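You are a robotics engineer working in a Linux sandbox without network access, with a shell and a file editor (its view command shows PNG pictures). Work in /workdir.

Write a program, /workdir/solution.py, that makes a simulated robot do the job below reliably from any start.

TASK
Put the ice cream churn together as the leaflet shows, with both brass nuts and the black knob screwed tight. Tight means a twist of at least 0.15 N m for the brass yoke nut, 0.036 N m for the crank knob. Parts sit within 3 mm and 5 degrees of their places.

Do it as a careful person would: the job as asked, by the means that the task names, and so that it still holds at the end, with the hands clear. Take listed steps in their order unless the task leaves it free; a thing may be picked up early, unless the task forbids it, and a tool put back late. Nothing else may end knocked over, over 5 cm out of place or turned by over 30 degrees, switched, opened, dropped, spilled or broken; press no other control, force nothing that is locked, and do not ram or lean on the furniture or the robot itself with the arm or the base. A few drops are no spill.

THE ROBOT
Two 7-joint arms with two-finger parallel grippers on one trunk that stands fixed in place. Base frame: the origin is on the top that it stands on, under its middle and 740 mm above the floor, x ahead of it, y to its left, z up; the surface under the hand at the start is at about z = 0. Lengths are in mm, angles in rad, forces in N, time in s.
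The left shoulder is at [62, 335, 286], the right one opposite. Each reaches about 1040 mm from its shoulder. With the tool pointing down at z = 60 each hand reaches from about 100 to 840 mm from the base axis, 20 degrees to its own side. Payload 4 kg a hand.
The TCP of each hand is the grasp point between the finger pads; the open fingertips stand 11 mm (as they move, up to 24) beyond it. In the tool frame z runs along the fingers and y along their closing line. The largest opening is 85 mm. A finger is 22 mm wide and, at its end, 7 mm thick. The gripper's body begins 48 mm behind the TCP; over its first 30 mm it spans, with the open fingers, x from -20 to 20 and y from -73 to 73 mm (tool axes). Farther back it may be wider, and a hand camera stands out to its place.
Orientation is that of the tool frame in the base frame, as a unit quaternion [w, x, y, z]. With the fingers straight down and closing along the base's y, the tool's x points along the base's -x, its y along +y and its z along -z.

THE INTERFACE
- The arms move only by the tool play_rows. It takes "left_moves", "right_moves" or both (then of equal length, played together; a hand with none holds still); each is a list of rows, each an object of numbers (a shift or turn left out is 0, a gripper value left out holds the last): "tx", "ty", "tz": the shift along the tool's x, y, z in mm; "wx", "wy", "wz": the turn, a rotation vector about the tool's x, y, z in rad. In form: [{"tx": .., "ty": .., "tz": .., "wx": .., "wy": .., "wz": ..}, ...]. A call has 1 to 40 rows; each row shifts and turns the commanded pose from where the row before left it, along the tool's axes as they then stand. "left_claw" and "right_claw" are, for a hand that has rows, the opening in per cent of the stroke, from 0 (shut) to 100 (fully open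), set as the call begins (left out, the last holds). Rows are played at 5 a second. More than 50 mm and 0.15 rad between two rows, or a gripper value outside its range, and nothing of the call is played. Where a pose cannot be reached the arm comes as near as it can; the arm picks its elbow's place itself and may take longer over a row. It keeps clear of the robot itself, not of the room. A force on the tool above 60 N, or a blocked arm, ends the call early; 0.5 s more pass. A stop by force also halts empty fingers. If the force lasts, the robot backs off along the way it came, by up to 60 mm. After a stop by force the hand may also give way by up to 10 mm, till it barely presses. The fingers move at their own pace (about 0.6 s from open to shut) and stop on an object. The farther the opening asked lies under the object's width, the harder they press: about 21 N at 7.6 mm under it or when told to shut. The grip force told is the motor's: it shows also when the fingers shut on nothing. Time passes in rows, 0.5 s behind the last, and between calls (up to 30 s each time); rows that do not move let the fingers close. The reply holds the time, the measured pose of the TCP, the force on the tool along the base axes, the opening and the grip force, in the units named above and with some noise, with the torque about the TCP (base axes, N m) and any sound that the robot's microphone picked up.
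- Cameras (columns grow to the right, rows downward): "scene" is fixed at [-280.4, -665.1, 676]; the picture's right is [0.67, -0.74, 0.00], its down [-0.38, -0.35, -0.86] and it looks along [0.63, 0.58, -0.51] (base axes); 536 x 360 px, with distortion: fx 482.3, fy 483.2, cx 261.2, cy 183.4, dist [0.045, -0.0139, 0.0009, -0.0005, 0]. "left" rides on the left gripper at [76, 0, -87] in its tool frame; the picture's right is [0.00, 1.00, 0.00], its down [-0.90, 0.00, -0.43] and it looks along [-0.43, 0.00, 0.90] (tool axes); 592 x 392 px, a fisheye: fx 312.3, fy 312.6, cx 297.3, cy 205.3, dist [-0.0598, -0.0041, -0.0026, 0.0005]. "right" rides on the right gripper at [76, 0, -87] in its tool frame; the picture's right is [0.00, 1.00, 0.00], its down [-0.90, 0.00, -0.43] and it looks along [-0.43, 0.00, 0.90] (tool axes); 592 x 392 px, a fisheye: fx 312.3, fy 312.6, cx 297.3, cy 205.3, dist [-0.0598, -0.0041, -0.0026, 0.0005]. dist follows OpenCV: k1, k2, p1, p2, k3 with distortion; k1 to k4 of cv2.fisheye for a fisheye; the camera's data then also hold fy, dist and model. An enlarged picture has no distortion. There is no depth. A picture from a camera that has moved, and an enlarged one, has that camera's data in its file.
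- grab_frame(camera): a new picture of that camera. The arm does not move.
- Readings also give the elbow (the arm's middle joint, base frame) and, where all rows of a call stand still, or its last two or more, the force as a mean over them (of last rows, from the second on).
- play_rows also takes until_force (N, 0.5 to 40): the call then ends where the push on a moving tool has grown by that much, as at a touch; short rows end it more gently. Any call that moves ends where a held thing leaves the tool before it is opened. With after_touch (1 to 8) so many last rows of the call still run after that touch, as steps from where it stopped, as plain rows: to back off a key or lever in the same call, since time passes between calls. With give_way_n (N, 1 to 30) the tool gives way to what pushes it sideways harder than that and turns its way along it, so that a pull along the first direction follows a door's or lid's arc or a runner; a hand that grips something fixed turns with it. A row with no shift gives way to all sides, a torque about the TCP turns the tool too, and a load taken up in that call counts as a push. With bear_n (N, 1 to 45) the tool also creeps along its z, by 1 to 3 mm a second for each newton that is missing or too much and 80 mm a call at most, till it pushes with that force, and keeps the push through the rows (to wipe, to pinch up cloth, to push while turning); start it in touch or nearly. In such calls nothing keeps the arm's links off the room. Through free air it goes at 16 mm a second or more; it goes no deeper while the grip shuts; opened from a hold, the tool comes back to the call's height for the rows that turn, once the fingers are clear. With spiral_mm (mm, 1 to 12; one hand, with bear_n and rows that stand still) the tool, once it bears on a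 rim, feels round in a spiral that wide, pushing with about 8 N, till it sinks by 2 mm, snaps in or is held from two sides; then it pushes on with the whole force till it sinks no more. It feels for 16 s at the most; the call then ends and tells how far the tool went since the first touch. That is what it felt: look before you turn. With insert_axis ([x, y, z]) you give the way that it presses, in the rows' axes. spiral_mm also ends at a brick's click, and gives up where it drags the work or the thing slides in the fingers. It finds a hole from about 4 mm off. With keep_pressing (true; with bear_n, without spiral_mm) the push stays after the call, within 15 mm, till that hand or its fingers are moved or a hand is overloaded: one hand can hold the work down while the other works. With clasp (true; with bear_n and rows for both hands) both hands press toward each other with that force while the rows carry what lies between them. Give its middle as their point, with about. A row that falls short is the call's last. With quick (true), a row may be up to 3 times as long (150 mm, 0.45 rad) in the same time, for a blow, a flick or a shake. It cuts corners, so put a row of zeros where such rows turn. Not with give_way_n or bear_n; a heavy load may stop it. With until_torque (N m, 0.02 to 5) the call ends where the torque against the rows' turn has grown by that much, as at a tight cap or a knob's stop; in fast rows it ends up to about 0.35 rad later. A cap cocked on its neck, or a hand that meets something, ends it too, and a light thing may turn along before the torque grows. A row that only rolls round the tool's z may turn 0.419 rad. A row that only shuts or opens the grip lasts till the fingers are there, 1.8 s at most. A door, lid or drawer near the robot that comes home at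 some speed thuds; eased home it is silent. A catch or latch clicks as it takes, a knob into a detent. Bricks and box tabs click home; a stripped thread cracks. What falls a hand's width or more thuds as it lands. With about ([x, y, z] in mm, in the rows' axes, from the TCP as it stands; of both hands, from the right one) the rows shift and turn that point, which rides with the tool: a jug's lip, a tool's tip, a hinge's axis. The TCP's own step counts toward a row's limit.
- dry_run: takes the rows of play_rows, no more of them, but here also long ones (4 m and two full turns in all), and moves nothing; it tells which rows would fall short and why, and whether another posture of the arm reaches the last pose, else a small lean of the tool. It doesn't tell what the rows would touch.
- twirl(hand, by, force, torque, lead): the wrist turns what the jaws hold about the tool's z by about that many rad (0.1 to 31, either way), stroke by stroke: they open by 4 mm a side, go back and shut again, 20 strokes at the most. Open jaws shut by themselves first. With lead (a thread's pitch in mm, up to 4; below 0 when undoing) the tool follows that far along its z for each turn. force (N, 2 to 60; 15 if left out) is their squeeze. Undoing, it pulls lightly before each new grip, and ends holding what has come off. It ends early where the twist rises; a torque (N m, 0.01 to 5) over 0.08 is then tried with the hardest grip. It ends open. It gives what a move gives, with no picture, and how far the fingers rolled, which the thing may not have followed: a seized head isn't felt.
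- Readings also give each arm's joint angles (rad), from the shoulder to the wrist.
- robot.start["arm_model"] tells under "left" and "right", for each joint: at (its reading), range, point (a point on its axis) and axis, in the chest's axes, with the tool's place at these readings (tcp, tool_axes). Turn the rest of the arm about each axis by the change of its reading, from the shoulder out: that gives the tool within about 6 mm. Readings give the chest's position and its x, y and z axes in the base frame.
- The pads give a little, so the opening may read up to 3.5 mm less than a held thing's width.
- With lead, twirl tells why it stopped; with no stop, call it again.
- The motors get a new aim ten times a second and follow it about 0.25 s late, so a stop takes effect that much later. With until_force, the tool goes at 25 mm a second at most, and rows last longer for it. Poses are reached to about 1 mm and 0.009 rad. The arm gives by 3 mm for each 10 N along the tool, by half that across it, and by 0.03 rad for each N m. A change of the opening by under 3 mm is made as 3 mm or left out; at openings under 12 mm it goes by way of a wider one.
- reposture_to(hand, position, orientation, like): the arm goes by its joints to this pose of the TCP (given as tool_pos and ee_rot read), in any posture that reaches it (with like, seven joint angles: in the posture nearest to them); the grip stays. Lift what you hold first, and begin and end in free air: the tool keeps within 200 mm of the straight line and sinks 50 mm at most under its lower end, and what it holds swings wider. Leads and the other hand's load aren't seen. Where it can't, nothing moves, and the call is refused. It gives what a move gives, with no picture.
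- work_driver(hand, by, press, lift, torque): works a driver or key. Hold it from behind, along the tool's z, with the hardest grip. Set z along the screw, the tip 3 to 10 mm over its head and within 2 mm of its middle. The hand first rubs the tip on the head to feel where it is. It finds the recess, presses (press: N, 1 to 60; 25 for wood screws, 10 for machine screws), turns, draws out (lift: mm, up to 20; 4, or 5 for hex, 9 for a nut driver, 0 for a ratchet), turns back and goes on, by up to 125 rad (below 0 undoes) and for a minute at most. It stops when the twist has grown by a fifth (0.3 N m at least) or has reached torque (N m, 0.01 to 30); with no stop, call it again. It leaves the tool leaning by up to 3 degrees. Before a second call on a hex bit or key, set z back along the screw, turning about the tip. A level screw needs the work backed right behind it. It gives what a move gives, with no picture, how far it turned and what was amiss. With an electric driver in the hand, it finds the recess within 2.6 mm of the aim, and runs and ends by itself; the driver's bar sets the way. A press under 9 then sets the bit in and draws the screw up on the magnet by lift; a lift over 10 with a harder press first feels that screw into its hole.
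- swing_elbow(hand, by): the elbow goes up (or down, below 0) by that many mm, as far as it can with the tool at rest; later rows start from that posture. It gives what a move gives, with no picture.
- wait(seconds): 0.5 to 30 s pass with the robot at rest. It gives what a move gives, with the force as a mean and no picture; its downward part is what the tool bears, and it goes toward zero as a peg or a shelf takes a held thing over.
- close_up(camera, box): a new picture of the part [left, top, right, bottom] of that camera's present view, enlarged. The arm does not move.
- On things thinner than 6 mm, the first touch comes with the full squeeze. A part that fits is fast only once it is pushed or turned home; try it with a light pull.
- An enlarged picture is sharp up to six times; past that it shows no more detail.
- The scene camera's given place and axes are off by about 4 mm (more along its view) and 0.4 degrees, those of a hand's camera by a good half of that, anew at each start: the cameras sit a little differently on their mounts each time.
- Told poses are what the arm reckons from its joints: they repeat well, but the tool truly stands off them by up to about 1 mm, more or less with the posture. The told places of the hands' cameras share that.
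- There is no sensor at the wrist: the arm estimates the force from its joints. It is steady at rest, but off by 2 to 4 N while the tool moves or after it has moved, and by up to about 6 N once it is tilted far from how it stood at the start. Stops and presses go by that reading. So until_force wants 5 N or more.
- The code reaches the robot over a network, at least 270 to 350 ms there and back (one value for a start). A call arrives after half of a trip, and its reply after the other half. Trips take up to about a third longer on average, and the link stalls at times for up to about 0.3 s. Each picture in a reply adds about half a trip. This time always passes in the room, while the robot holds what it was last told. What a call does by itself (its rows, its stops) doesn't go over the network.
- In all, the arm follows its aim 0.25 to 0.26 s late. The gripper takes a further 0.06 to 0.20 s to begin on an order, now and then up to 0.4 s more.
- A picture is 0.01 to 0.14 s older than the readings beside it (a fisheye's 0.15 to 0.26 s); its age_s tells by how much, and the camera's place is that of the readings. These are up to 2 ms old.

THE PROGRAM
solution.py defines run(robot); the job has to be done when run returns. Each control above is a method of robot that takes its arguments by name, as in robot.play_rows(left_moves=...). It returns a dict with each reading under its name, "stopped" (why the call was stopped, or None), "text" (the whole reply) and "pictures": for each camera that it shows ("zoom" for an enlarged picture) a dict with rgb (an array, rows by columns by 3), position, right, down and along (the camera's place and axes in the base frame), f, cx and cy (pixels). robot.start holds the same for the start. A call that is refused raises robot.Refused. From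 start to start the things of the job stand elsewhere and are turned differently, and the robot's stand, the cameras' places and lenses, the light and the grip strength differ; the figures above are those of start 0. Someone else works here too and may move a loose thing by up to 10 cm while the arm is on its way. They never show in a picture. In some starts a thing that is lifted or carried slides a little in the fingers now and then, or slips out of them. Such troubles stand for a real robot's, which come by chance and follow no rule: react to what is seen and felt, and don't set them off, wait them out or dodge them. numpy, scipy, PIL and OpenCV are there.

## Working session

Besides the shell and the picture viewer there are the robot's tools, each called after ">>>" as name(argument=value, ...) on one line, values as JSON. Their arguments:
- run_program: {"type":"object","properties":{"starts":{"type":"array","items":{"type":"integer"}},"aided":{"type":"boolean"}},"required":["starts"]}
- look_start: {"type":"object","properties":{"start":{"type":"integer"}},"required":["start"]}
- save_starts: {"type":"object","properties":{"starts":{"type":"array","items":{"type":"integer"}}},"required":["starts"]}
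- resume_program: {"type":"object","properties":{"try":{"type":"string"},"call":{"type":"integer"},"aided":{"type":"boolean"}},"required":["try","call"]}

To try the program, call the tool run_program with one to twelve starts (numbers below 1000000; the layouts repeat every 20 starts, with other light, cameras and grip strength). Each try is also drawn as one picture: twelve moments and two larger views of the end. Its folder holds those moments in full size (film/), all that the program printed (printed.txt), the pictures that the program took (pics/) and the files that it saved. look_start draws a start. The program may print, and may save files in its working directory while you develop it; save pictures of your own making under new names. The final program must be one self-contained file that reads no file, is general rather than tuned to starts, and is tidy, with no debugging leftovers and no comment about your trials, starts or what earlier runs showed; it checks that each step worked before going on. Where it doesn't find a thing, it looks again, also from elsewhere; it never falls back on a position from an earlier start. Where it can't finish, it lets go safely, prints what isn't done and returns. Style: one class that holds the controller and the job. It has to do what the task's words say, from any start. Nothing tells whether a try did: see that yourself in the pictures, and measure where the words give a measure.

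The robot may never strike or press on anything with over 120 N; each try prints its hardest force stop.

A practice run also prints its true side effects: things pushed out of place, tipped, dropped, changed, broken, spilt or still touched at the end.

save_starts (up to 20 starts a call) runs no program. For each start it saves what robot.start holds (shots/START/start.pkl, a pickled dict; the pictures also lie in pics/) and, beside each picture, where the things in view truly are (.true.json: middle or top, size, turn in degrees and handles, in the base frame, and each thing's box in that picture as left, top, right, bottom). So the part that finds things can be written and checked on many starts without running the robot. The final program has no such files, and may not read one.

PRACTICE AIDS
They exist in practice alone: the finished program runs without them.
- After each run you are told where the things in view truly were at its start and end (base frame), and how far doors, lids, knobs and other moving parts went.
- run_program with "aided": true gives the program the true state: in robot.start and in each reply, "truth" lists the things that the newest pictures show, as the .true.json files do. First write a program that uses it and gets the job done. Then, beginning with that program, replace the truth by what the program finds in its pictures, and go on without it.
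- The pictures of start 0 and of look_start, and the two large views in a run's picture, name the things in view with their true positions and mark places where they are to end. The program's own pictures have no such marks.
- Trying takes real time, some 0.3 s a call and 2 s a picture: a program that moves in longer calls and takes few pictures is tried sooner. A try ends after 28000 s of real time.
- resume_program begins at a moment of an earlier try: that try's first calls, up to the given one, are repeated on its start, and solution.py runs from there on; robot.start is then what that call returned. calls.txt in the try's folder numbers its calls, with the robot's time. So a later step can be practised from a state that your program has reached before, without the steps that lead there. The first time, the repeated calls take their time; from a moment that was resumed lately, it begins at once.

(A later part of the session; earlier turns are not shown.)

```bash
cd /workdir; sed -n 420,812p src/f_job.py
```

```text
    def look_in_hand(self):
        """Measures how the load sits in the fingers. Gives how far it is from what was thought, in mm."""
        load, body = self.load, self.things[self.load.name].body
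        before = self.tool(load.hand) @ load.held
        view = self.picture(load.hand, apply(before, body.centre), body.radius + 8)
        tool, others = self.tool(load.hand), self.others()
        before = tool @ load.held
        closing, axis = tool[:3, 1], before[:3, 2]
        across = unit(np.cross(closing, axis))
        pads = frame(across, closing, np.cross(across, closing), apply(tool, Z * (fingertip(load.site.width) - 8)))
        middle = apply(before, body.centre)
        best = fit(body, before, [view], doubt_about(pads, (0.015, 0.04, 0.1, 2, 0.4, 2), middle), others, FINE)
        best_score = agreement(body, best, [view], others)[0] + 0.04
        doubt = doubt_about(pads, (0.08, 0.08, 0.1, 2, 0.6, 2), middle)
        slides = [(cant, pitch, 0, 0, 0) for cant, pitch in product((0, -0.2, 0.2), (0, -0.15, 0.15, -0.3, 0.3))]
        slides += [(0, 0, 0, x, z) for x, z in product((0, -4, 4), (-8, -4, 3))] + [(0, 0, spin, 0, 0) for spin in (-0.2, 0.2)]
        for *angles, x, z in slides:
            start = pads @ shift(x, 0, z) @ turn(angles) @ inverse(pads) @ before
            pose = fit(body, start, [view], doubt, others, FINE)
            score = agreement(body, pose, [view], others)[0]
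            if score > best_score:
                best, best_score = pose, score
        load.held = inverse(tool) @ best
        return norm(apply(best, body.corners) - apply(before, body.corners)).max()

    # ------------------------------------------------------------ taking and putting

    def pick(self, name):
        """Takes hold of a part. Tells whether it can be mounted in that grip."""
        item = self.things[name]
        plan = self.reach_first(self.pick_plans(name))
        if plan is None:
            raise RuntimeError(f"no hand can get at the {name}")
        hand, others = plan.hand, self.others(name)
        view = self.picture(hand, apply(item.pose, item.body.centre), item.body.radius + 8)
        pose = fit(item.body, item.pose, [view], (0.01, 0.01, 0.05, 2, 2, 0.4), others)
        if agreement(item.body, pose, [view], others)[0] < 0.3:
            raise RuntimeError(f"the {name} is no longer where it was")
        self.move(hand, pose @ plan.grasp.tool @ shift(0, 0, -RUN_UP + 8))
        self.feel_down(hand, pose @ plan.grasp.tool)
        self.set_fingers(hand, 0)
        if not -4.5 < self.opening(hand) - plan.grasp.site.width < 3:
            self.let_go(hand, plan.opening)
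            raise RuntimeError(f"the fingers did not shut on the {name} as they should")
        self.load = Record(hand=hand, name=name, site=plan.grasp.site, held=inverse(plan.grasp.tool))
        item.pose = None
        if name in self.mounted:
            self.mounted.remove(name)
        return plan.direct

    def pick_plans(self, name):
        item, scene = self.things[name], self.scene(name)
        sides, options, seat_costs = list(approaches(item)), [], {}
        for hand in HANDS if sides else ():
            for side, effort in zip(sides, self.effort(hand, [side.tool for side in sides])):
                options.append((side.cost + effort + 9, Record(hand=hand, side=side, direct=False)))
                if side.site.last and abs(side.pitch) < 31 * DEG:
                    options.append((side.cost + effort + 4 * abs(side.pitch), Record(hand=hand, side=side, direct=True)))

        def further_cost(plan):
            grasp = plan.grasp = plan.side.grasp = plan.side.grasp or best_grasp(scene, item, plan.side)
            if grasp.cost == np.inf:
                return np.inf
            tool, held = item.pose @ grasp.tool, inverse(grasp.tool)
            plan.goal, plan.then, plan.opening = tool @ shift(0, 0, -RUN_UP), [tool], grasp.opening
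            if not plan.direct:
                return grasp.cost + min((cost for cost, pose in set_down_poses(item.body, held)
                                         if lowest(pose @ grasp.tool, grasp.site.width) > 2), default=np.inf)
            key = plan.hand, (grasp.tool if grasp.site.ways else grasp.place).tobytes()
            if key not in seat_costs:
                seat_costs[key] = next(self.seat_plans(plan.hand, name, grasp.site, held, scene), (np.inf,))[0]
            return grasp.cost + seat_costs[key]

        return cheapest_first(options, further_cost)

    def let_go(self, hand, opening):
        """Opens the fingers and draws them back."""
        if self.carries(hand):
            self.things[self.load.name].pose = self.tool(hand) @ self.load.held
            self.load = None
        self.set_fingers(hand, opening)
        self.move(hand, self.tool(hand) @ shift(0, 0, -RUN_UP), step=20)

    def set_down(self):
        """Stands the load on a free spot, upright if this grip allows, so that it can be taken anew."""
        load, item, scene = self.load, self.things[self.load.name], self.scene()
        hand, opening = load.hand, load.site.width + SPARE
        spots = np.array(list(product(range(220, 461, 40), range(-440, 481, 40), (0.0,))))
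        footprint = np.vstack([circle(radius, 0, sides=12) for radius in (1, 16, min(item.body.radius, 50) + 5)])
        floors = ground(scene.boards, spots[:, None] + footprint)
        room = cKDTree(scene.cloud[:, :2]).query(spots[:, :2])[0]
        free = (np.ptp(floors, axis=1) == 0) & (room > 60)
        options = []
        for cost, pose in set_down_poses(item.body, load.held):
            for spot, floor, gap in zip(spots[free], floors[free, 0], room[free]):
                spot = spot + Z * floor
                again = min(strain(arm, [pointing_down(spot + 40 * Z, np.pi)])[0] for arm in self.arms.values())
                tools = [upright(spot, yaw * DEG) @ pose @ inverse(load.held) for yaw in range(0, 360, 30)]
                handy = max(0, 130 - gap) / 40 + again + norm(spot[:2] - self.tool(hand)[:2, 3]) / 400
                options += [(cost + handy + effort, Record(hand=hand, goal=shift(0, 0, 25) @ tool, opening=None,
                                                           then=[tool, tool @ shift(0, 0, -RUN_UP)]))
                            for tool, effort in zip(tools, self.effort(hand, tools))]
        cargo = self.cargo(load.name, load.held)
        plan = self.reach_first(cheapest_first(options, lambda plan: crowding(min(
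            clearance(scene, plan.goal, opening, cargo), *(clearance(scene, tool, opening) for tool in plan.then)) - 10)))
        if plan is None:
            raise RuntimeError(f"there is no place to put the {load.name} down")
        wanted = plan.then[0] @ load.held
        self.look_in_hand()
        tool = wanted @ inverse(load.held)
        self.move(hand, shift(0, 0, 15) @ tool)
        self.move(hand, shift(0, 0, -6) @ tool, until_force=5)
        self.let_go(hand, opening)
        item.pose = wanted

    def seat(self, name):
        """The pose in which a part goes in, and the turns about its axis that do as well."""
        pail, height = self.things["pail"].pose, SEATS[name][0]
        turns = np.arange(0, 360, {"yoke": 180, "crank": 90}.get(name, 15)) * DEG
        if name in NUTS:
            return pail @ shift(self.stud_sides[name] * STUD_X, 0, height), turns
        if name in ("can", "yoke"):
            return pail @ shift(0, 0, height), turns
        support = self.things["can" if name in ("dasher", "cover") else "dasher"].pose
        place = apply(support, Z * (108 if name in ("dasher", "cover") else DASHER_TOP - 8))
        return upright((*place[:2], height), heading(support)), turns

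    def seat_plans(self, hand, name, site, held, scene):
        seat, turns = self.seat(name)
        tools = [seat @ turn(Z * angle) @ inverse(held) for angle in turns]
        hover = shift(0, 0, SEATS[name][1] + 20 - SEATS[name][0])
        costs = self.effort(hand, tools) + strain(self.arms[hand], [hover @ tool for tool in tools])
        cargo, opening = self.cargo(name, held), site.width + SPARE
        options = [(cost, Record(hand=hand, goal=hover @ tool, opening=None, turn=angle,
                                 then=[hover @ tool @ shift(0, 45, 0), hover @ tool @ shift(0, -45, 0), tool]))
                   for cost, tool, angle in zip(costs, tools, turns)]
        return cheapest_first(options, lambda plan: crowding(min(
            *(clearance(scene, pose, site.width, cargo) for pose in plan.then[:2]),
            *(clearance(scene, plan.then[2] @ shift(0, 0, back), opening) for back in (0, -RUN_UP)))))

    def sight_seat(self, name):
        """Measures, past the load, what it goes on to. Gives its seat and where it first engages."""
        hand, hover = self.load.hand, self.tool(self.load.hand)
        supports = {"can": ["pail"], "dasher": ["can"], "cover": ["can", "dasher"], "yoke": ["pail", "dasher"],
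                    "crank": ["dasher"], "knob": ["dasher"]}.get(name, [])
        height, radius = {"can": (110, 115), "dasher": (122, 60), "cover": (150, 55), "yoke": (135, 115),
                          "crank": (170, 24), "knob": (175, 24)}.get(name, (138, 24))
        centre, views = np.array([*self.seat(name)[0][:2, 3], height]), []
        for side in (45, -45):
            self.move(hand, hover @ shift(0, side, 0))
            views.append(self.picture(hand, centre, radius))
            views[-1].blockers.append((self.things[name].body, self.tool(hand) @ self.load.held, 1.5))
        self.move(hand, hover)
        scores = []
        for support in supports:
            item, others = self.things[support], self.others(support)
            starts = [item.pose @ turn(Z * spin * DEG) for spin in ((0, 22, -22, 45) if name == "crank" else (0,))]
            doubt = (0.01, 0.01, 0.2, 3, 3, 0.7) if support == "dasher" else LEVEL_DOUBT
            poses = [fit(item.body, start, views, doubt, others) for start in starts]
            score, pose = max(((agreement(item.body, pose, views, others)[0], pose) for pose in poses),
                              key=lambda entry: entry[0])
            scores.append(score)
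            if score > 0.3:
                self.note(support, pose)
        seat = self.seat(name)[0]
        if name in NUTS:
            others = self.others("pail")
            stud = fit(self.stud, upright(seat[:3, 3] * (1, 1, 0)), views, (0.002, 0.002, 0.01, 2, 2, 1), others)
            scores.append(agreement(self.stud, stud, views, others)[0])
            seat[:2, 3] = apply(stud, Z * STUD_TOP)[:2]
        if scores[0] < 0.3:
            self.take_stock(self.survey(), self.loose_things())
            raise RuntimeError(f"the place for the {name} is not where it was")
        entry = apply(self.things["dasher"].pose, Z * DASHER_TOP) if name in ("cover", "yoke") else seat[:3, 3]
        return seat, entry

    def insert(self, name):
        """Brings the load to its seat on the churn and lets go of it there."""
        load = self.load
        plan = self.reach_first(self.seat_plans(load.hand, name, load.site, load.held, self.scene()))
        if plan is None:
            self.set_down()
            raise RuntimeError(f"the {name} cannot be mounted in this grip")
        hand, (height, meets) = load.hand, SEATS[name]
        seat, entry = self.sight_seat(name)
        seat = seat @ turn(Z * plan.turn)

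        def tool_at(place, z):
            return upright((*place[:2], z), heading(seat)) @ inverse(load.held)

        for _ in range(3):
            change = self.look_in_hand()
            self.move(hand, tool_at(entry, meets + 16))
            if change < 4:
                break
        touched = self.move(hand, tool_at(entry, meets - 6), tool_at(seat[:3, 3], (height + meets) / 2 + 3 * (meets - height > 20)),
                            tool_at(seat[:3, 3], height - 6), until_force=7)
        if touched and self.load_height() > height + 3:
            down = (-Z @ self.tool(hand)[:3, :3]).tolist()
            self.play(hand, [{}] * 2, bear_n=6, spiral_mm=3, insert_axis=down)
            if self.load_height() > height + 3:
                self.move(hand, shift(0, 0, height - 6 - self.load_height()) @ self.tool(hand), until_force=7)
        if not touched or abs(self.load_height() - height) > 3.5:
            self.lift(hand, shift(0, 0, meets + 20 - self.load_height()) @ self.tool(hand))
            self.set_down()
            raise RuntimeError(f"the {name} did not go home")
        self.let_go(hand, load.site.width + SPARE)
        self.things[name].pose = seat
        self.mounted.append(name)

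    def load_height(self):
        return (self.tool(self.load.hand) @ self.load.held)[2, 3]

    def in_place(self, name):
        """Whether a part, as last measured, sits where it belongs."""
        pose = inverse(self.things["pail"].pose) @ self.things[name].pose
        off = norm(pose[:2, 3] - (self.stud_sides.get(name, 0) * STUD_X, 0))
        low, high = SCREWED_DOWN.get(name, SEATS[name][0]), SEATS[name][0]
        slack, slant = {"can": (2.2, 3), "dasher": (5, 4), "yoke": (3, 3)}.get(name, (4, 10))
        return off < slack and lean(pose) < slant * DEG and low - 3.5 < pose[2, 3] < high + 3.5

    def mount(self, name):
        """One attempt to get a part into its place; it ends with the part seen there."""
        for _ in range(5):
            if self.load is None:
                self.locate(name)
                if name in NUTS and name not in self.stud_sides:
                    nearer = np.sign(apply(inverse(self.things["pail"].pose), self.things[name].pose[:3, 3])[0])
                    self.stud_sides[name] = -sum(self.stud_sides.values()) or nearer
                if self.in_place(name):
                    if name not in self.mounted:
                        self.mounted.append(name)
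                    return
                if not self.pick(name):
                    self.set_down()
                    continue
            self.insert(name)
        raise RuntimeError(f"the {name} does not stay in its place")

    # ------------------------------------------------------------ screwing

    def stand_over(self, place, yaws, sweeps, opening, scene, hands=HANDS):
        """Brings a hand upright to the place, at a yaw from which it can roll through one of the sweeps."""
        options = []
        for hand, yaw, (rank, sweep) in product(hands, yaws, enumerate(sweeps)):
            tool = pointing_down(place, yaw)
            arc = [tool @ turn(Z * angle) for angle in np.linspace(0, sweep, int(abs(sweep) / 0.6) + 2)[1:]]
            joints, room = postures(self.arms[hand], [tool, *arc])
            smooth = np.abs(np.diff(joints, axis=0)).max((0, 2)) < 3
            cost = self.effort(hand, [tool])[0] + 4 * max(0, 0.45 - (room.min(0) * smooth).max()) + 2 * rank
            options.append((cost, Record(hand=hand, goal=tool, then=arc, opening=opening, sweep=sweep)))
        plan = self.reach_first(cheapest_first(options, lambda plan: crowding(
            min(clearance(scene, tool, opening) for tool in (plan.goal, *plan.then)))), 16)
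        if plan is None:
            raise RuntimeError("no hand has room to turn there")
        return plan

    def spin_down(self, name, angle):
        """Runs a nut down its stud by twisting shut fingertips on its top: the yoke leaves no room to grip and turn."""
        top = apply(self.things[name].pose, 17 * Z)
        plan = self.stand_over(top + Z * (fingertip(0) + 6), np.arange(0, 360, 30) * DEG, (4.7, 3.1, 1.6), 0, self.scene(name))
        start = plan.goal
        for _ in range(round(angle / plan.sweep)):
            if not self.move(plan.hand, shift(0, 0, -13) @ start, until_force=5):
                raise RuntimeError(f"the fingertips missed the {name}")
            start = shift(0, 0, self.tool(plan.hand)[2, 3] + 4 - start[2, 3]) @ start
            self.roll(plan.hand, plan.sweep, bear_n=6)
            self.move(plan.hand, start @ turn(Z * plan.sweep))
            self.roll(plan.hand, -plan.sweep)
        self.things[name].pose[2, 3] = np.clip(start[2, 3] - 4 - fingertip(0) - 17, SCREWED_DOWN[name], SEATS[name][0])

    def twist(self, hand, tries, start=None, **arguments):
        """Turns what is between the fingers, each time from the start pose if one is given.
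        Tells whether it resisted with the torque asked twice running."""
        stops = 0
        for _ in range(tries):
            stops = stops + 1 if "rose to the torque" in self.call("twirl", hand=hand, **arguments)["text"] else 0
            if start is not None:
                self.move(hand, start)
            if stops == 2:
                break
        return stops == 2

    def tighten_nut(self, name):
        item = self.things[name]
        for torque in (0.26, 0.26, 0.22, 0.2):
            if item.pose[2, 3] > SCREWED_DOWN[name] + 2 or torque < 0.26:
                self.spin_down(name, 52 if item.pose[2, 3] > SCREWED_DOWN[name] + 4 else 14)
            place = apply(item.pose, Z * (5 + fingertip(27)))
            yaws = heading(self.things["pail"].pose) + np.array([15, 195]) * DEG
            plan = self.stand_over(place, yaws, (0.65,), 38, self.scene(name, "yoke", "pail"))
            tight = self.twist(plan.hand, 7, plan.goal, by=0.5, torque=torque, lead=1)
            self.let_go(plan.hand, 38)
            if tight:
                return
        raise RuntimeError(f"the {name} does not come tight")

    def holder_plans(self, axis):
        """Ways to lay shut fingers in the handle's path, from the side, clear of a hand that turns the knob."""
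        turner = hand_shape(hand_boxes(36), 12).cloud
        swept = [apply(pointing_down(axis + 36 * Z, yaw * DEG), turner) for yaw in range(0, 360, 20)]
        scene, options = self.scene(extra=swept), []
        for hand, side, slope, way in product(HANDS, np.arange(0, 360, 15) * DEG, (15, 25), (1, -1)):
            inward, along = -unit(compass(side) + np.tan(slope * DEG) * Z), way * np.cross(Z, compass(side))
            path = np.array([*axis[:2], 187]) + CRANK_REACH * compass(side)
            tool = frame(np.cross(along, inward), along, inward, path - (fingertip(0) - 10) * inward)
            plan = Record(hand=hand, goal=tool @ shift(0, 0, -RUN_UP), then=[tool], opening=0)
            options.append((self.effort(hand, [tool])[0], plan))
        return cheapest_first(options, lambda plan: crowding(
            min(clearance(scene, tool, 0) for tool in (plan.goal, *plan.then))))

    def tighten_knob(self):
        """One hand stops the crank's handle while the other screws the knob down."""
        knob = self.things["knob"].pose[:3, 3]
        stop = self.reach_first(self.holder_plans(knob), 16)
        if stop is None:
            raise RuntimeError("no hand can stop the crank")
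        self.feel_down(stop.hand, stop.then[0])
        self.holder = stop.hand
        try:
            plan = self.stand_over(knob + Z * (12 + fingertip(26)), np.arange(0, 360, 30) * DEG, (2.0,), 36,
                                   self.scene("knob"), self.free_hands())
            tight = self.twist(plan.hand, 12, by=25, torque=0.15, lead=0.8)
            self.let_go(plan.hand, 36)
            self.park(plan.hand)
        finally:
            self.holder = None
        self.let_go(stop.hand, 0)
        if not tight:
            raise RuntimeError("the knob does not come tight")

    def tighten(self, name):
        """One attempt to screw a nut or the knob tight; it ends with the part seen screwed down."""
        self.mount(name)
        if name in NUTS:
            self.tighten_nut(name)
        else:
            self.tighten_knob()
        self.things[name].pose[2, 3] = SCREWED_DOWN[name]
        self.locate(name)
        if not self.in_place(name) or self.things[name].pose[2, 3] > SCREWED_DOWN[name] + 2.5:
            raise RuntimeError(f"the {name} is not down on its seat")

    def set_crank(self):
        """Turns the crank by its knob till it stands across the yoke, as in the leaflet."""
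        for _ in range(5):
            self.locate("crank")
            crank, knob = self.things["crank"], self.things["knob"].pose[:3, 3]
            angle = wrap(heading(crank.pose) - heading(self.things["pail"].pose) - np.pi / 2 - 1.2, np.pi) + 1.2
            if abs(angle) < 2 * DEG:
                return
            plan = self.stand_over(knob + Z * (14 + fingertip(26)), np.arange(0, 360, 30) * DEG, (angle,), 34,
                                   self.scene("knob", "crank"))
            self.set_fingers(plan.hand, 0)
            self.roll(plan.hand, angle)
            crank.pose = crank.pose @ turn(-Z * angle)
            self.let_go(plan.hand, 34)
        raise RuntimeError("the crank does not stay across the yoke")

    # ------------------------------------------------------------ the whole

    def persist(self, step, *arguments, attempts=5):
        """Tries a step till it works. Tells whether it did."""
        for attempt in range(attempts):
            try:
                if attempt % 2 == 0 and attempt and self.load is not None:
                    self.set_down()
                step(*arguments)
                return True
            except (RuntimeError, self.robot.Refused) as trouble:
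                print(f"Setback: {trouble}.")
        return False

    def clear_hands(self):
        if self.load is not None:
            self.set_down()
        for hand in HANDS:
            self.park(hand)

    def build(self):
        steps = [("find the parts", self.set_up, ())]
        for name in (*ORDER[:6], NUTS[0], *ORDER[6:]):
            screwed = name in SCREWED_DOWN
            steps.append((f"{'screw on' if screwed else 'mount'} the {name}", self.tighten if screwed else self.mount, (name,)))
        steps.append(("set the crank across the yoke", self.set_crank, ()))
        while steps and self.persist(steps[0][1], *steps[0][2]):
            print(f"Done: {steps.pop(0)[0]}.")
        self.persist(self.clear_hands, attempts=3)
        print("Not done: " + "; ".join(step[0] for step in steps) + "." if steps else "The churn is put together.")


def run(robot):
    ChurnBuilder(robot).build()
```

```bash
cd /workdir; cat src/c_fit.py src/cs_search.py; cat dev/inst.py
```

```text
# ---------------------------------------------------------------- fitting a shape to pictures

def visible_edges(body, pose, view, blockers=()):
    """Indices of the edge samples of a shape at this pose that the view should show."""
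    eye = apply(inverse(pose), view.pose[:3, 3])
    front = np.einsum("nkj,nj->nk", body.normals, eye - body.points) > 0
    index = np.flatnonzero((front[:, 0] != front[:, 1]) | (body.sharp & front[:, 0]))
    index = index[in_picture(view, project(view, apply(pose, body.points[index])))]
    index = index[~hidden(body.solids, body.points[index], eye, -0.15)]
    for other, where, margin in (*blockers, *view.blockers):
        back = inverse(where)
        points = apply(back @ pose, body.points[index])
        index = index[~hidden(other.solids, points, apply(back, view.pose[:3, 3]), margin)]
    return index


def match_edges(body, pose, view, index, reach):
    """For each edge sample, the picture's best edge within about reach mm across it.

    Gives the sample, the direction in which it should move, by how much, how clear the edge is
    (0 to 1), and the size of a pixel there.
    """
    points = apply(pose, body.points[index])
    pixels = project(view, points)
    slopes = np.stack([project(view, points + 0.1 * axis) - pixels for axis in (X, Y, Z)], -1) / 0.1
    along = np.einsum("nij,nj->ni", slopes, body.tangents[index] @ pose[:3, :3].T)
    across = unit(along)[:, ::-1] * (1, -1)
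    ways = np.einsum("ni,nij->nj", across, slopes)
    pixel = 1 / norm(ways)
    spread = np.maximum(reach / pixel, 1.2)
    steps = np.arange(-(half := int(min(2.5 * spread.max(), 60)) + 2), half + 1)
    grid = pixels[:, None] + steps[:, None] * across[:, None]
    aside = 1.5 * unit(along)[:, None]
    before, middle, after = (sample(view.image, grid + k * aside) for k in (-1, 0, 1))
    rise = norm(np.gradient(before + middle + after, axis=1)) / 3
    sideways = norm(after - before) / 3
    clear = rise ** 2 / (rise ** 2 + 4 * sideways ** 2 + view.noise ** 2)
    peak = (rise >= np.roll(rise, 1, 1)) & (rise > np.roll(rise, -1, 1))
    peak[:, [0, -1]] = False
    merit = peak * clear * rise ** 0.3 * np.exp(-0.5 * (steps / spread[:, None]) ** 2)
    best = np.clip(merit.argmax(1), 1, len(steps) - 2)
    row = np.arange(len(index))
    a, b, c = (rise[row, best + k] for k in (-1, 0, 1))
    offset = steps[best] + np.clip((a - c) / (2 * (a - 2 * b + c) - 1e-6), -0.5, 0.5)
    return Record(points=points, ways=unit(ways), gap=offset * pixel, pixel=pixel,
                  clear=clear[row, best] * peak[row, best],
                  length=body.lengths[index] * norm(along) * pixel)


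def edge_terms(found, centre, reach):
    """Least-squares rows of matched edges for a turn about centre and a shift, with weights."""
    rows = np.c_[np.cross(found.points - centre, found.ways), found.ways]
    slack = np.maximum(reach, 1.2 * found.pixel)
    weights = found.clear * found.length / (1 + (found.gap / slack) ** 2) ** 2
    return rows, weights * 12 / (found.length.sum() + 20) / (0.4 * slack) ** 2


def agreement(body, pose, views, blockers=(), slack=0.3):
    """The share of the shape's visible edges that the views show, and their length in mm."""
    shown = total = 0.0
    for view in views:
        index = visible_edges(body, pose, view, blockers)
        if len(index):
            found = match_edges(body, pose, view, index, slack)
            close = np.exp(-0.5 * (found.gap / np.maximum(slack, found.pixel)) ** 2)
            shown += found.length @ (found.clear * close)
            total += found.length.sum()
    return shown / (total + 20), total


def fit(body, start, views, doubt, blockers=(), reaches=(3, 2, 1.2, 0.7, 0.4, 0.25), prior=None):
    """Refines a pose. doubt: how far it may be from the prior, as turns and shifts (6) or as the
    inverse of their covariance (6 x 6), in the base frame about the shape's middle."""
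    pose, prior = start, start if prior is None else prior
    stiffness = np.diag(np.asarray(doubt, float) ** -2) if np.ndim(doubt) == 1 else doubt
    for k, reach in enumerate(reaches):
        if k % 2 == 0:
            seen = [(view, visible_edges(body, pose, view, blockers)) for view in views]
        for _ in range(2):
            centre = apply(pose, body.centre)
            away = np.r_[rotvec(pose @ inverse(prior)), centre - apply(prior, body.centre)]
            matrix, vector = stiffness.copy(), -stiffness @ away
            for view, index in seen:
                if len(index):
                    found = match_edges(body, pose, view, index, reach)
                    rows, weights = edge_terms(found, centre, reach)
                    matrix += rows.T * weights @ rows
                    vector += rows.T * weights @ found.gap
            step = np.linalg.solve(matrix, vector)
            pose = shift(step[3:]) @ turn(step[:3], centre) @ pose
    return pose


def doubt_about(axes, doubts, centre):
    """For fit: doubts given as turns about and shifts along the axes of a pose."""
    back = axes[:3, :3].T
    lever = np.cross(axes[:3, 3] - centre, np.eye(3))
    change = np.block([[back, np.zeros((3, 3))], [back @ lever, back]])
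    return change.T / np.square(doubts) @ change


def contrast(view, points, blockers):
    """How uneven the picture is at the points; 0 if most of them are hidden."""
    count = len(points)
    for body, pose, margin in (*blockers, *view.blockers):
        back = inverse(pose)
        points = points[~hidden(body.solids, apply(back, points), apply(back, view.pose[:3, 3]), margin + 4)]
    if len(points) < count / 2:
        return 0.0
    shades = sample(view.image, project(view, points)[None]).mean(-1)
    return shades.std() / shades.mean()


def make_view(picture, pose, blockers=()):
    """A picture prepared for matching, taken from the camera pose given."""
    raw = picture["rgb"].astype(np.float32)
    image = cv2.GaussianBlur(raw, (0, 0), 0.9)
    grain = np.median(norm(np.gradient(image[::3], axis=1)[:, ::3]))
    fisheye = picture["dist"] if picture.get("model") == "fisheye" else None
    return Record(image=image, pose=pose, fisheye=fisheye, noise=float(np.clip(2.0 * grain, 1.5, 4)),
                  focal=np.array([picture["f"], picture.get("fy", picture["f"])]),
                  middle=np.array([picture["cx"], picture["cy"]]), blockers=list(blockers))


def told_pose(picture):
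    axes = np.c_[picture["right"], picture["down"], picture["along"]]
    return frame(*Rotation.from_matrix(axes).as_matrix().T, picture["position"])


def calibrate(body, start, views):
    """Finds how a camera truly sits on its mount, and the pose of a thing that stands on the table,
    from views of that thing from all round."""
    pose, offset = start, np.eye(4)
    stiffness = np.diag(np.array([1e-3, 1e-3, 0.1, 10, 10, 0.1, 0.004, 0.004, 0.004, 2, 2, 3]) ** -2)
    for reach in (4, 4, 3, 3, 2, 2, 1.2, 1.2, 0.7, 0.7, 0.5, 0.4, 0.4):
        away = np.r_[rotvec(pose @ inverse(start)), pose[:3, 3] - start[:3, 3], rotvec(offset), offset[:3, 3]]
        matrix, vector = stiffness.copy(), -stiffness @ away
        for view in views:
            view.pose = view.told @ offset
            found = match_edges(body, pose, view, visible_edges(body, pose, view), reach)
            rows, weights = edge_terms(found, pose[:3, 3], reach)
            axes, eye = view.pose[:3, :3], view.pose[:3, 3]
            rows = np.c_[rows, -np.cross(found.points - eye, found.ways) @ axes, -found.ways @ axes]
            matrix += 4 * rows.T * weights @ rows
            vector += 4 * rows.T * weights @ found.gap
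        step = np.linalg.solve(matrix, vector)
        pose = shift(step[3:6]) @ turn(step[:3], pose[:3, 3]) @ pose
        offset = offset @ shift(step[9:]) @ turn(step[6:9])
    for view in views:
        view.pose = view.told @ offset
    return pose, offset


# ---------------------------------------------------------------- searching the table

CELL, LEVEL, WAYS = 2.0, 4.0, 8


def table_edges(view, half=320):
    """The view's edges laid on the table's plane round the camera, one map for each direction,
    and a last map that tells how much each cell counts."""
    eye = view.pose[:3, 3]
    steps = np.arange(-half, half + 1.0)
    x, y = np.meshgrid(steps, steps, indexing="ij")
    points = np.stack([eye[0] + x, eye[1] + y, 0 * x], -1)
    pixels = project(view, points.reshape(-1, 3)).reshape(*x.shape, 2)
    flat = sample(view.image, pixels)
    dx, dy = np.gradient(flat, axis=(0, 1))
    double = ((dx + 1j * dy) ** 2).sum(-1)
    rise, angle = np.sqrt(np.abs(double)), np.angle(double) / 2
    here, across = np.stack([y, x], -1) + half, np.stack([np.sin(angle), np.cos(angle)], -1)
    ridge = (rise >= sample(rise, here + across)) & (rise >= sample(rise, here - across))
    clear = ridge * rise ** 2 / (rise ** 2 + view.noise ** 2)
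    weight = np.exp(-(x ** 2 + y ** 2) / (0.45 * eye[2]) ** 2) * in_picture(view, pixels)
    for body, pose, _ in view.blockers:
        back = inverse(pose)
        free = ~hidden(body.solids, apply(back, points[::8, ::8].reshape(-1, 3)), apply(back, eye), 2)
        weight *= cv2.resize(free.reshape(x[::8, ::8].shape).astype(float), x.shape)
    maps = []
    for way in range(WAYS):
        fits = clear * np.maximum(np.cos(2 * (angle - way * np.pi / WAYS)), 0) ** 3
        fits = cv2.GaussianBlur(cv2.dilate(fits.astype(np.float32), np.ones((3, 3))), (0, 0), 1.0)
        maps.append((fits - 0.8 * cv2.GaussianBlur(fits, (0, 0), 6)) * weight)
    return np.array([*maps, weight], np.float32)[:, ::2, ::2].copy()


def edge_volume(views, top=170):
    """Edge strength by height, direction and place: where the views agree there is a real edge."""
    eyes = np.array([view.pose[:3, 3] for view in views])
    low = eyes[:, :2].min(0) - 260
    rows, columns = np.ceil((eyes[:, :2].max(0) + 280 - low) / CELL).astype(int)
    maps = [table_edges(view) for view in views]
    levels = []
    for z in np.arange(0, top, LEVEL):
        total = np.zeros((WAYS + 1, rows, columns), np.float32)
        for eye, layers in zip(eyes, maps):
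            scale = 1 - z / eye[2]
            row, column = (eye[:2] - low) / CELL - scale * (len(layers[0]) // 2)
            warp = np.array([[scale, 0, column], [0, scale, row]])
            total += [cv2.warpAffine(layer, warp, (columns, rows)) for layer in layers]
        levels.append((100 * total[:-1] / (total[-1] + 0.25)).astype(np.int8))
    return Record(levels=levels, low=low)


def template(body, pose, count=80):
    """Evenly spread samples of the level edges that a shape shows from above, and their normals' angles."""
    eye = apply(inverse(pose), (0, 0, 700))
    front = np.einsum("nkj,nj->nk", body.normals, eye - body.points) > 0
    points, tangents = apply(pose, body.points), body.tangents @ pose[:3, :3].T
    shown = (front[:, 0] != front[:, 1]) | (body.sharp & front[:, 0])
    shown &= ~hidden(body.solids, body.points, eye, -0.15) & (points[:, 2] < 165)
    lengths = np.cumsum(shown * body.lengths * norm(tangents[:, :2]) ** 3)
    index = np.searchsorted(lengths, (np.arange(count) + 0.5) / count * lengths[-1])
    return points[index], np.arctan2(-tangents[index, 0], tangents[index, 1])


def proposals(volume, item, count):
    """The likeliest (strength, pose) of a thing on the table: its rests, turned and shifted all over."""
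    rows, columns = volume.levels[0].shape[1:]
    found = []
    for rest in item.rests:
        points, angles = template(item.body, rest)
        levels = np.clip(np.round(points[:, 2] / LEVEL).astype(int), 0, len(volume.levels) - 1)
        sweep = item.period if abs(rest[2, 2]) > 0.999 else 2 * np.pi
        turns = max(1, int(sweep * min(norm(points[:, :2]).max(), 200) / 4))
        best, best_yaw = np.zeros((rows, columns), np.int16), np.zeros((rows, columns), np.float32)
        for yaw in np.linspace(0, sweep, turns, endpoint=False):
            cells = np.round(apply(turn(Z * yaw), points)[:, :2] / CELL).astype(int)
            ways = np.round((angles + yaw) / np.pi * WAYS).astype(int) % WAYS
            score = np.zeros_like(best)
            for level, way, (i, j) in zip(levels, ways, cells):
                layer = volume.levels[level][way, max(i, 0):rows + min(i, 0), max(j, 0):columns + min(j, 0)]
                score[max(-i, 0):rows - max(i, 0), max(-j, 0):columns - max(j, 0)] += layer
            best_yaw[score > best] = yaw
            np.maximum(best, score, out=best)
        for i, j in zip(*np.nonzero((best == maximum_filter(best, 9)) & (best > best.max() * 0.4))):
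            place = volume.low + np.array([i, j]) * CELL
            found.append((best[i, j] / 100 / len(points), upright((*place, 0), best_yaw[i, j]) @ rest))
    return sorted(found, key=lambda entry: -entry[0])[:count]


def overlap(body, pose, others):
    """The share of a shape's surface that lies in or on other shapes."""
    points = apply(pose, body.cloud[::len(body.cloud) // 150 + 1])
    inside = np.zeros(len(points), bool)
    for other, where, _ in others:
        if norm(apply(where, other.centre) - apply(pose, body.centre)) < other.radius + body.radius:
            local = apply(inverse(where), points)
            for piece in other.solids:
                inside |= (local @ piece.planes[:, :3].T + piece.planes[:, 3]).max(1) < 1.5
    return inside.mean()


def alike(body, pose, other):
    """Whether a shape lies in about the same place and the same way up at both poses."""
    return norm(apply(pose, body.centre) - apply(other, body.centre)) < 8 and pose[:3, 2] @ other[:3, 2] > 0.9


def looks_dark(body, pose, views):
    """Whether the middle of a thing is far darker than the rest of the pictures."""
    points = apply(pose, 0.3 * body.centre + 0.7 * body.cloud[::len(body.cloud) // 60 + 1])
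    shades = [np.median(sample(view.image, project(view, points)[None]).max(-1))
              / np.median(view.image[::9, ::9].max(-1)) for view in views]
    return np.median(shades) < 0.5


def search(volume, views, item, others, tries=14):
    """The pose of a thing that the views bear out best, clear of the others, and how well they do."""
    body = item.body
    doubt = (0.15, 0.15, 0.15, 4, 4, 5) if item.grips else (0.002, 0.002, 0.1, 3, 3, 0.5)
    best, best_score = None, 0.0
    for strength, pose in proposals(volume, item, 300):
        if tries == 0 or overlap(body, pose, others) > 0.3 or any(alike(body, pose, p) for p in item.ruled_out):
            continue
        tries -= 1
        middle = apply(pose, body.centre)
        near = sorted(views, key=lambda view: norm(view.pose[:2, 3] - middle[:2]))
        near = [view for view in near if len(visible_edges(body, pose, view, others)) > 12]
        near = near[:4 if item.grips else 6]
        if len(near) < 2:
            continue
        pose = fit(body, pose, near, doubt, others)
        score = (strength + agreement(body, pose, near, others)[0]) * (overlap(body, pose, others) < 0.3)
        score *= 1 if -4 < apply(pose, body.corners)[:, 2].min() < 18 else 0.5
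        if body.radius < 30 and looks_dark(body, pose, near) != item.dark:
            score *= 0.7
        if score > best_score:
            best, best_score = pose, score
    return best, best_score




# ======== dev instrumentation
import pickle, glob, time, traceback, os
np.set_printoptions(precision=1, suppress=True, linewidth=200)
TN=dict(pail='ice cream pail',leaflet='churn leaflet',basket='ironing basket',yoke='churn yoke',can='cream can',dasher='ice cream dasher',cover='can cover',crank='ice cream crank',knob='crank knob')
TN.update({n:'brass yoke nut' for n in NUTS})
_LOG=open('log.txt','w'); _B=[None]; _T0=time.time(); _STOP=[None]
def log(*a):
    b=_B[0]; print(f"[{b.n} {b.state['clock']:.0f}s r{time.time()-_T0:.0f}]"+' '*b.depth,*a,file=_LOG,flush=True)
def ps(p):
    return 'None' if p is None else f"({p[0,3]:.1f},{p[1,3]:.1f},{p[2,3]:.1f} l{lean(p)/DEG:.1f} h{heading(p)/DEG:.0f})"
def _overlay(view,body,pose,bl):
    im=np.clip(view.image[:,:,::-1],0,255).astype(np.uint8).copy()
    idx=visible_edges(body,pose,view,bl)
    if len(idx):
        f=match_edges(body,pose,view,idx,0.3); ok=f.clear*np.exp(-.5*(f.gap/np.maximum(.3,f.pixel))**2)
        for (u,v),o in zip(project(view,f.points),ok):
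            cv2.circle(im,(int(u*8),int(v*8)),9,(0,255,0) if o>.4 else (255,0,255),-1,cv2.LINE_AA,3)
    s=440/max(im.shape[:2]); im=cv2.resize(im[::-1,::-1],None,fx=s,fy=s,interpolation=cv2.INTER_AREA)
    return cv2.copyMakeBorder(im,0,440-im.shape[0],0,440-im.shape[1],0)
def snap(tag,body,pose,views,bl=()):
    cv2.imwrite(f'o{_B[0].n:04d}_{tag.replace(" ","")}.jpg',np.hstack([_overlay(v,body,pose,bl) for v in views[:4]]),[1,80])
_agreement=agreement; _AG=[]
def agreement(body,pose,views,blockers=(),slack=0.3):
    r=_agreement(body,pose,views,blockers,slack); _AG.append((r[0],r[1],body,pose,views,blockers)); del _AG[:-80]; return r
_contrast=contrast
def contrast(v,p,b):
    r=_contrast(v,p,b); log('contrast %.3f'%r)
    if unit(v.pose[:3,3]-p.mean(0))[2]<.9: cv2.imwrite(f'o{_B[0].n:04d}_mouth.jpg',v.image[::-1,::-1,::-1])
    return r
_search=search
def search(volume,views,item,others,*a,**k):
    p,s=_search(volume,views,item,others,*a,**k); b=_B[0]; n=[n for n,t in b.things.items() if t is item][0]
    log('search',n,ps(p),'%.2f'%s,b.err(n,p)); return p,s
class Stop(Exception): pass
class Dev(ChurnBuilder):
    KEEP=('cameras','stud_sides','mounted','load','holder','parked','surveys','n','step','truth','start0')
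    def __init__(self,robot):
        _B[0]=self; self.n=0; self.depth=0; self.step=0; self.truth={}; self.skip=0; self.k=0; self.state=robot.start
        if robot.start['clock']<0.3:
            self.start0=robot.start; ChurnBuilder.__init__(self,robot); self.eat(robot.start)
        else:
            key='%.2f_%.1f'%(robot.start['clock'],sum(robot.start['left_tool_pos'])+sum(robot.start['right_tool_pos']))
            fs=sorted(glob.glob('/workdir/runs/*/ck_*_%s.pkl'%key))
            if not fs:
                fs=sorted(glob.glob('/workdir/runs/*/ck_*_%.2f_*.pkl'%robot.start['clock']))
            d=pickle.load(open(fs[-1],'rb'))
            ChurnBuilder.__init__(self,Record(start=d['start0'])); self.robot=robot; self.state=robot.start
            for n,t in d.pop('things').items(): self.things[n].__dict__.update(t)
            self.__dict__.update(d); self.skip=self.step; log('resumed',fs[-1])
    def ck(self,tag):
        d={k:v for k,v in self.__dict__.items() if k in self.KEEP+EXTRA_KEEP}
        d['things']={n:{k:v for k,v in t.__dict__.items() if k not in('body','rests','grips','period','dark')} for n,t in self.things.items()}
        d['cameras']={h:Record(**{**c.__dict__,'lens':Record(**{**c.lens.__dict__,'image':np.zeros(c.lens.image.shape,np.uint8)})}) for h,c in self.cameras.items()}
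        d['start0']={**self.start0,'pictures':{h:{**p,'rgb':p['rgb']*0} for h,p in self.start0['pictures'].items()}}
        if self.n==getattr(self,'ckn',-1) or self.last not in ('play_rows','wait','twirl','close_up'): return
        self.ckn=self.n
        key='%.2f_%.1f'%(self.state['clock'],sum(self.state['left_tool_pos'])+sum(self.state['right_tool_pos']))
        pickle.dump(d,open(f'ck_{self.n:04d}{tag.replace(" ","")}_{key}.pkl','wb'))
    last=None
    def eat(self,r):
        t=r.get('truth')
        if t:
            t=t['things'] if isinstance(t,dict) else t
            for x in t:
                if x['name']=='brass yoke nut':
                    self.truth.setdefault('nuts',[]); self.truth['nuts']=[y for y in self.truth['nuts'] if norm(np.subtract(y['centre'],x['centre']))>15][-3:]+[x]
                else:
                    o=self.truth.get(x['name'])
                    if o and 'centre' in x and 'centre' in o and norm(np.subtract(o['centre'],x['centre']))>4 and not(self.load and TN[self.load.name]==x['name']): log('TRUTH moved',x['name'],o['centre'],'->',x['centre'],'tilt',x.get('tilt'))
                    self.truth[x['name']]=x
    def err(self,n,p):
        if p is None or not self.truth: return ''
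        c=apply(p,self.things[n].body.centre)
        ts=self.truth.get('nuts',[]) if n in NUTS else [self.truth[TN[n]]] if TN.get(n) in self.truth else []
        if not ts: return ''
        t=min(ts,key=lambda t:norm(c-t['centre'])); return f"err{c-t['centre']} ttilt{t.get('tilt')} tyaw{t.get('yaw')}"
    def call(self,name,**a):
        try: r=ChurnBuilder.call(self,name,**a)
        except self.robot.Refused as e:
            self.n+=1; self.last=None; log('REFUSED',name,str(e)[:300]); raise
        self.n+=1; self.last=name; self.eat(r)
        if 'out of reach' in r.get('text','') and name!='dry_run': log('REACH',[l for l in r['text'].split('\n') if 'out of reach' in l])
        if r.get('stopped'): log('stopped',name,r['stopped'][:160],{k:v for k,v in a.items() if 'moves' not in k})
        if name=='dry_run' and 'would fall short' in r['text']: log('dry',r['text'][:260].replace('\n',' '))
        elif name in('twirl','reposture_to') or 'spiral_mm' in a: log(name,' | '.join(l for l in r['text'].split('\n') if not l.startswith(('left_','right_','chest','clock','truth','head pan','stops so')))[:400])
        elif 'sound' in r.get('text','') or 'heard' in r.get('text',''): log('SOUND',[l for l in r['text'].split('\n') if 'sound' in l or 'heard' in l])
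        return r
    def persist(self,step,*a,**k):
        self.k+=1
        if self.k<self.skip: return True
        self.step=self.k; self.ck('step'); 
        if STOP_AT and self.k>=STOP_AT: raise Stop
        log('STEP',self.k,step.__name__,a); return ChurnBuilder.persist(self,step,*a,**k)
def _wrap(name,before=None,after=None,ck=False):
    f=getattr(ChurnBuilder,name)
    def g(self,*a,**k):
        if ck: self.ck(name)
        if before: log(name,*before(self,*a,**k))
        self.depth+=1; del _AG[:]
        try: r=f(self,*a,**k)
        except RuntimeError as e:
            if not hasattr(e,'seen'):
                e.seen=1; log('!!',name,e)
                if _AG: x=max(_AG,key=lambda x:x[0]); log('   best agreement %.2f'%x[0]); snap('fail'+name,*x[2:])
            raise
        finally: self.depth-=1
        if after: log(name,'->',*after(self,r,*a,**k))
        return r
    g.__name__=name; setattr(Dev,name,g)
def _measured(s,r,n,views):
    snap('m'+n,s.things[n].body,r[0],views,s.others(n)); return n,ps(r[0]),'%.2f'%r[1],s.err(n,r[0])
def _inhand(s,r):
    x=max(_AG,key=lambda x:x[0]); l=s.load; p=s.tool(l.hand)@l.held; snap('h'+l.name,x[2],p,x[4],x[5])
    v=x[4][0]; pickle.dump(dict(view=Record(**{**v.__dict__,'image':v.image.astype(np.float16),'blockers':[]}),tool=s.tool(l.hand),opening=s.opening(l.hand),name=l.name,site=l.site,first=_AG[0][3],best=p,truth=s.truth,poses={n:t.pose for n,t in s.things.items()}),open(f'h{s.n:04d}.pkl','wb'))
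    return 'change %.1f score %.2f first %.2f'%(r,x[0],_AG[0][0]),ps(p),s.err(l.name,p),'w',s.opening(l.hand)
def _seat(s,r,n):
    best={}
    for x in _AG:
        if id(x[2]) not in best or x[0]>best[id(x[2])][0]: best[id(x[2])]=x
    for k,x in enumerate(best.values()): snap(f's{n}{k}',*x[2:])
    return ps(r[0]),r[1],[('%.2f'%x[0],ps(x[3])) for x in best.values()]
def _plan(s,r,*a):
    if r is None: return ('NO PLAN',)
    if not hasattr(r,'side') and not hasattr(r,'turn') and not r.then: return (r.hand[0],)
    return r.hand,ps(r.goal),*((f'pitch {r.side.pitch/DEG:.0f} direct {r.direct} open {r.opening:.0f} w {r.grasp.site.width}',) if hasattr(r,'side') else ())
_nm=lambda s,*a,**k:[x for x in a if isinstance(x,(str,int,float))]
for _n in ('set_up','survey','set_down','spin_down','tighten_nut','tighten_knob','set_crank','clear_hands'): _wrap(_n,_nm)
for _n in ('locate','insert'): _wrap(_n,_nm,ck=True)
_wrap('pick',_nm,lambda s,r,n:(r,'w',s.opening(s.load.hand),'ag %.2f'%_AG[-1][0] if _AG else ''))
_wrap('measure',None,_measured); _wrap('look_in_hand',None,_inhand); _wrap('sight_seat',None,_seat)
_wrap('in_place',None,lambda s,r,n:(n,r,ps(inverse(s.things['pail'].pose)@s.things[n].pose)))
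_wrap('take_stock',None,lambda s,r,*a:('gone',r))
_wrap('swing',None,lambda s,r,*a:(r,))
_st=ChurnBuilder.still_there
def _still(self,n,views):
    del _AG[:]; r=_st(self,n,views)
    if _AG and (not r or _AG[-1][0]<.42): log('still_there',n,r,'%.2f %.0fmm'%_AG[-1][:2]); snap('t'+n,*_AG[-1][2:])
    return r
Dev.still_there=_still
_rf=ChurnBuilder.reach_first
def _reach(self,*a):
    r=_rf(self,*a); t=_plan(self,r)
    if len(t)>1 or r is None: log('reach',*t)
    return r
Dev.reach_first=_reach
_lg=ChurnBuilder.let_go
def _letgo(self,hand,opening):
    if self.carries(hand): log('let_go',self.load.name,ps(self.tool(hand)@self.load.held),'F',self.state[hand+'_wrist_force'])
    _lg(self,hand,opening)
Dev.let_go=_letgo
_print=print
def print(*a,**k):
    if 'file' in k: _print(*a,**k)
    else:
        log('PRINT',*a)
        if not a[0].startswith('Done'): _print(*a)
EXTRA_KEEP=(); STOP_AT=0
def run(robot):
    b=Dev(robot)
    try: b.build()
    except Stop: pass
    except Exception: log(traceback.format_exc()); _print(traceback.format_exc()[-600:])
    _print('calls',b.n,'clock',b.state['clock'],'real %.0f'%(time.time()-_T0))
```

```bash
cd /workdir; cat dev/lg.sh; W=260 dev/lg.sh 027_start3 | sed -n 1,70p; ls runs/027_start3 | head -60
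```

```text
#!/bin/bash
# compact log view: lg.sh run [from-call [to-call]]
awk -v a=${2:-0} -v b=${3:-99999} '{n=substr($1,2)+0} n>=a && n<=b' /workdir/runs/$1/log.txt | grep -v "PRINT Done\|stopped twirl\|in_place.*False (-\?[0-9][0-9][0-9]\|stopped play_rows.*as much as was asked\|stopped play_rows.*it sank" | sed -e 's/ r[0-9]*\]/]/; s/ hand would fall short: row [0-9, ]*/ /; s/ (1 is at the shoulder)//; s/play_rows .* joints allow[^|]*| /spiral /; s/the commanded pose.*//; s/ ttilt/ t/; s/ tyaw/ y/' | cut -c1-${W:-170}
[0 0s] STEP 1 set_up ()
[0 0s] set_up
[0 0s]  survey
[67 96s]   search pail (321.9,131.3,-1.9 l0.0 h12) 0.85 err[-0.1 -0.6 -1.9] t0 y12.0
[67 96s]   search leaflet (505.3,130.4,0.6 l0.1 h1) 0.78 err[ 2.9 -1.9 -0.4] t0 y-89.0
[67 96s]  take_stock -> gone ['pail', 'leaflet']
[110 168s]   search leaflet (506.7,143.0,-0.2 l0.1 h1) 0.76 err[ 3.9 10.8 -0.9] t0 y-89.0
[110 168s]   search basket (481.5,588.8,-0.0 l0.0 h1) 0.56 err[ 1.4  1.7 32. ] t0 y0.0
[110 168s]   search first board (340.0,-114.6,-0.6 l0.1 h2) 1.00 
[110 168s]   search second board (355.0,344.3,-0.9 l0.0 h0) 0.90 
[110 168s]   search yoke (344.0,-174.6,9.6 l0.5 h2) 1.10 err[-0.9  1.3  0.1] t0 y2.0
[110 168s]   search can (481.7,445.1,27.7 l88.7 h86) 0.77 err[-0.6  0.7 -0.1] t90 y96.0
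[110 168s]   search dasher (395.8,313.9,11.4 l0.1 h55) 0.60 err[-0.1 -0.1  1.9] t0 y-124.0
[110 168s]   search cover (249.7,401.2,9.3 l0.9 h1) 1.01 err[-0.2 -0.7  0.3] t0 y-130.0
[110 168s]   search crank (374.3,-18.6,8.9 l0.4 h9) 0.97 err[-0.7  0.9 -0.1] t0 y9.0
[110 168s]   search knob (279.7,-107.4,9.8 l0.6 h-0) 1.18 err[-0.4  0.7  0.3] t0 y-88.0
[110 168s]   search first nut (289.8,-45.3,9.6 l1.4 h0) 0.95 err[-1.   1.5  0.1] t0 y-111.0
[110 168s]   search second nut (266.9,255.9,10.9 l4.8 h-0) 0.74 err[-0.4 -0.1  1.4] t0 y-139.0
[110 168s]  take_stock -> gone ['leaflet', 'basket', 'first board', 'second board', 'yoke', 'can', 'dasher', 'cover', 'crank', 'knob', 'first nut', 'second nut']
[110 168s] STEP 2 mount ('can',)
[110 168s] locate can
[131 229s]  measure -> can (482.0,445.2,29.0 l88.9 h87) 0.51 err[-0.3  0.9  1.1] t90 y96.0
[136 236s]  contrast 0.101
[136 236s] pick can
[139 254s]  reach left (490.9,422.1,70.5 l146.2 h-2) pitch 105 direct False open 74 w 58
[144 261s] pick -> False w 57.1 ag 0.76
[144 261s] set_down
[145 261s]  dry left (row 3: joint 1 at its end; short by 95.0 mm and 0.14 rad; another posture of the arm reaches the last pose)
[146 261s]  dry left (row 5: joint 1 at its end; short by 31.0 mm and 0.297 rad; another posture of the arm reaches the last pose)
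[147 261s]  dry left (row 3: joint 1 at its end; short by 109.0 mm and 0.105 rad; another posture of the arm reaches the last pose)
[148 261s]  dry left (row 5: joint 1 at its end; short by 33.0 mm and 0.332 rad; another posture of the arm reaches the last pose)
[149 261s]  dry left (row 3: joint 1 at its end; short by 96.0 mm and 0.227 rad; another posture of the arm reaches the last pose)
[150 261s]  dry left (row 5: joint 1 at its end; short by 30.0 mm and 0.279 rad; another posture of the arm reaches the last pose)
[151 261s]  dry left (row 3: joint 1 at its end; short by 75.0 mm and 0.244 rad; another posture of the arm reaches the last pose)
[152 261s]  dry left (row 5: joint 1 at its end; short by 33.0 mm and 0.262 rad; another posture of the arm reaches the last pose)
[153 261s]  dry left (row 3: joint 1 at its end; short by 80.0 mm and 0.192 rad; another posture of the arm reaches the last pose)
[154 261s]  dry left (row 5: joint 1 at its end; short by 26.0 mm and 0.227 rad; another posture of the arm reaches the last pose)
[155 261s]  dry left (row 3: joint 1 at its end; short by 117.0 mm and 0.157 rad; another posture of the arm reaches the last pose)
[156 261s]  dry left (row 5: joint 1 at its end; short by 46.0 mm and 0.419 rad; another posture of the arm reaches the last pose)
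[157 261s]  dry left (row 3: joint 1 at its end; short by 73.0 mm and 0.227 rad; another posture of the arm reaches the last pose)
[158 261s]  dry left (row 5: joint 1 at its end; short by 30.0 mm and 0.227 rad; another posture of the arm reaches the last pose)
[159 261s]  dry left (row 3: joint 1 at its end; short by 100.0 mm and 0.227 rad; another posture of the arm reaches the last pose)
[160 261s]  dry left (row 5: joint 1 at its end; short by 47.0 mm and 0.401 rad; another posture of the arm reaches the last pose)
[161 261s]  dry left (row 3: joint 1 at its end; short by 45.0 mm and 0.192 rad; another posture of the arm reaches the last pose)
[162 261s]  dry left (row 4: joint 1 at its end; short by 11.0 mm and 0.07 rad; another posture of the arm reaches the last pose)
[163 261s]  dry left (row 3: joint 1 at its end; short by 97.0 mm and 0.279 rad; another posture of the arm reaches the last pose)
[164 261s]  dry left (row 5: joint 1 at its end; short by 52.0 mm and 0.401 rad; another posture of the arm reaches the last pose)
[165 261s]  dry left (row 3: joint 1 at its end; short by 95.0 mm and 0.14 rad; another posture of the arm reaches the last pose)
[166 261s]  dry left (row 5: joint 1 at its end; short by 31.0 mm and 0.297 rad; another posture of the arm reaches the last pose)
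[169 274s]   REFUSED reposture_to it found no way there; nothing moved
[169 274s]  swing -> False
[170 274s]  dry left (row 2: joint 1, 6 at its end; short by 60.0 mm and 0.07 rad; another posture of the arm reaches the last pose)
[171 274s]  dry left (row 3: joint 1, 6 at its end; short by 5.0 mm and 0.035 rad; another posture of the arm reaches the last pose)
[173 274s]   REFUSED reposture_to it found no way there; nothing moved
[173 274s]  swing -> False
[174 274s]  dry left (row 2: joint 1 at its end; short by 49.0 mm and 0.14 rad; another posture of the arm reaches the last pose)
[175 274s]  dry left (row 4: joint 1 at its end; short by 43.0 mm and 0.419 rad; another posture of the arm reaches the last pose)
[177 274s]   REFUSED reposture_to it found no way there; nothing moved
[177 274s]  swing -> False
[178 274s]  dry left (row 2: joint 1, 6 at its end; short by 30.0 mm and 0.105 rad; another posture of the arm reaches the last pose)
[179 274s]  dry left (row 3: joint 1, 6 at its end; short by 13.0 mm and 0.105 rad; another posture of the arm reaches the last pose)
[181 274s]   REFUSED reposture_to it found no way there; nothing moved
[181 274s]  swing -> False
[182 274s]  dry left (row 2: joint 1 at its end; short by 33.0 mm and 0.087 rad; another posture of the arm reaches the last pose)
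[183 274s]  dry left (row 4: joint 1 at its end; short by 37.0 mm and 0.349 rad; another posture of the arm reaches the last pose)
[185 274s]   REFUSED reposture_to it found no way there; nothing moved
[185 274s]  swing -> False
[186 274s]  dry left (row 2: joint 1 at its end; short by 59.0 mm and 0.087 rad; another posture of the arm reaches the last pose)
[187 274s]  dry left (row 3: joint 1, 6 at its end; short by 10.0 mm and 0.07 rad; another posture of the arm reaches the last pose)
[189 274s]   REFUSED reposture_to it found no way there; nothing moved
calls.txt
ck_0110step_168.20_1979.5.pkl
film
film.png
log.txt
o0131_mcan.jpg
o0136_mouth.jpg
pics
printed.txt
solution.py
```

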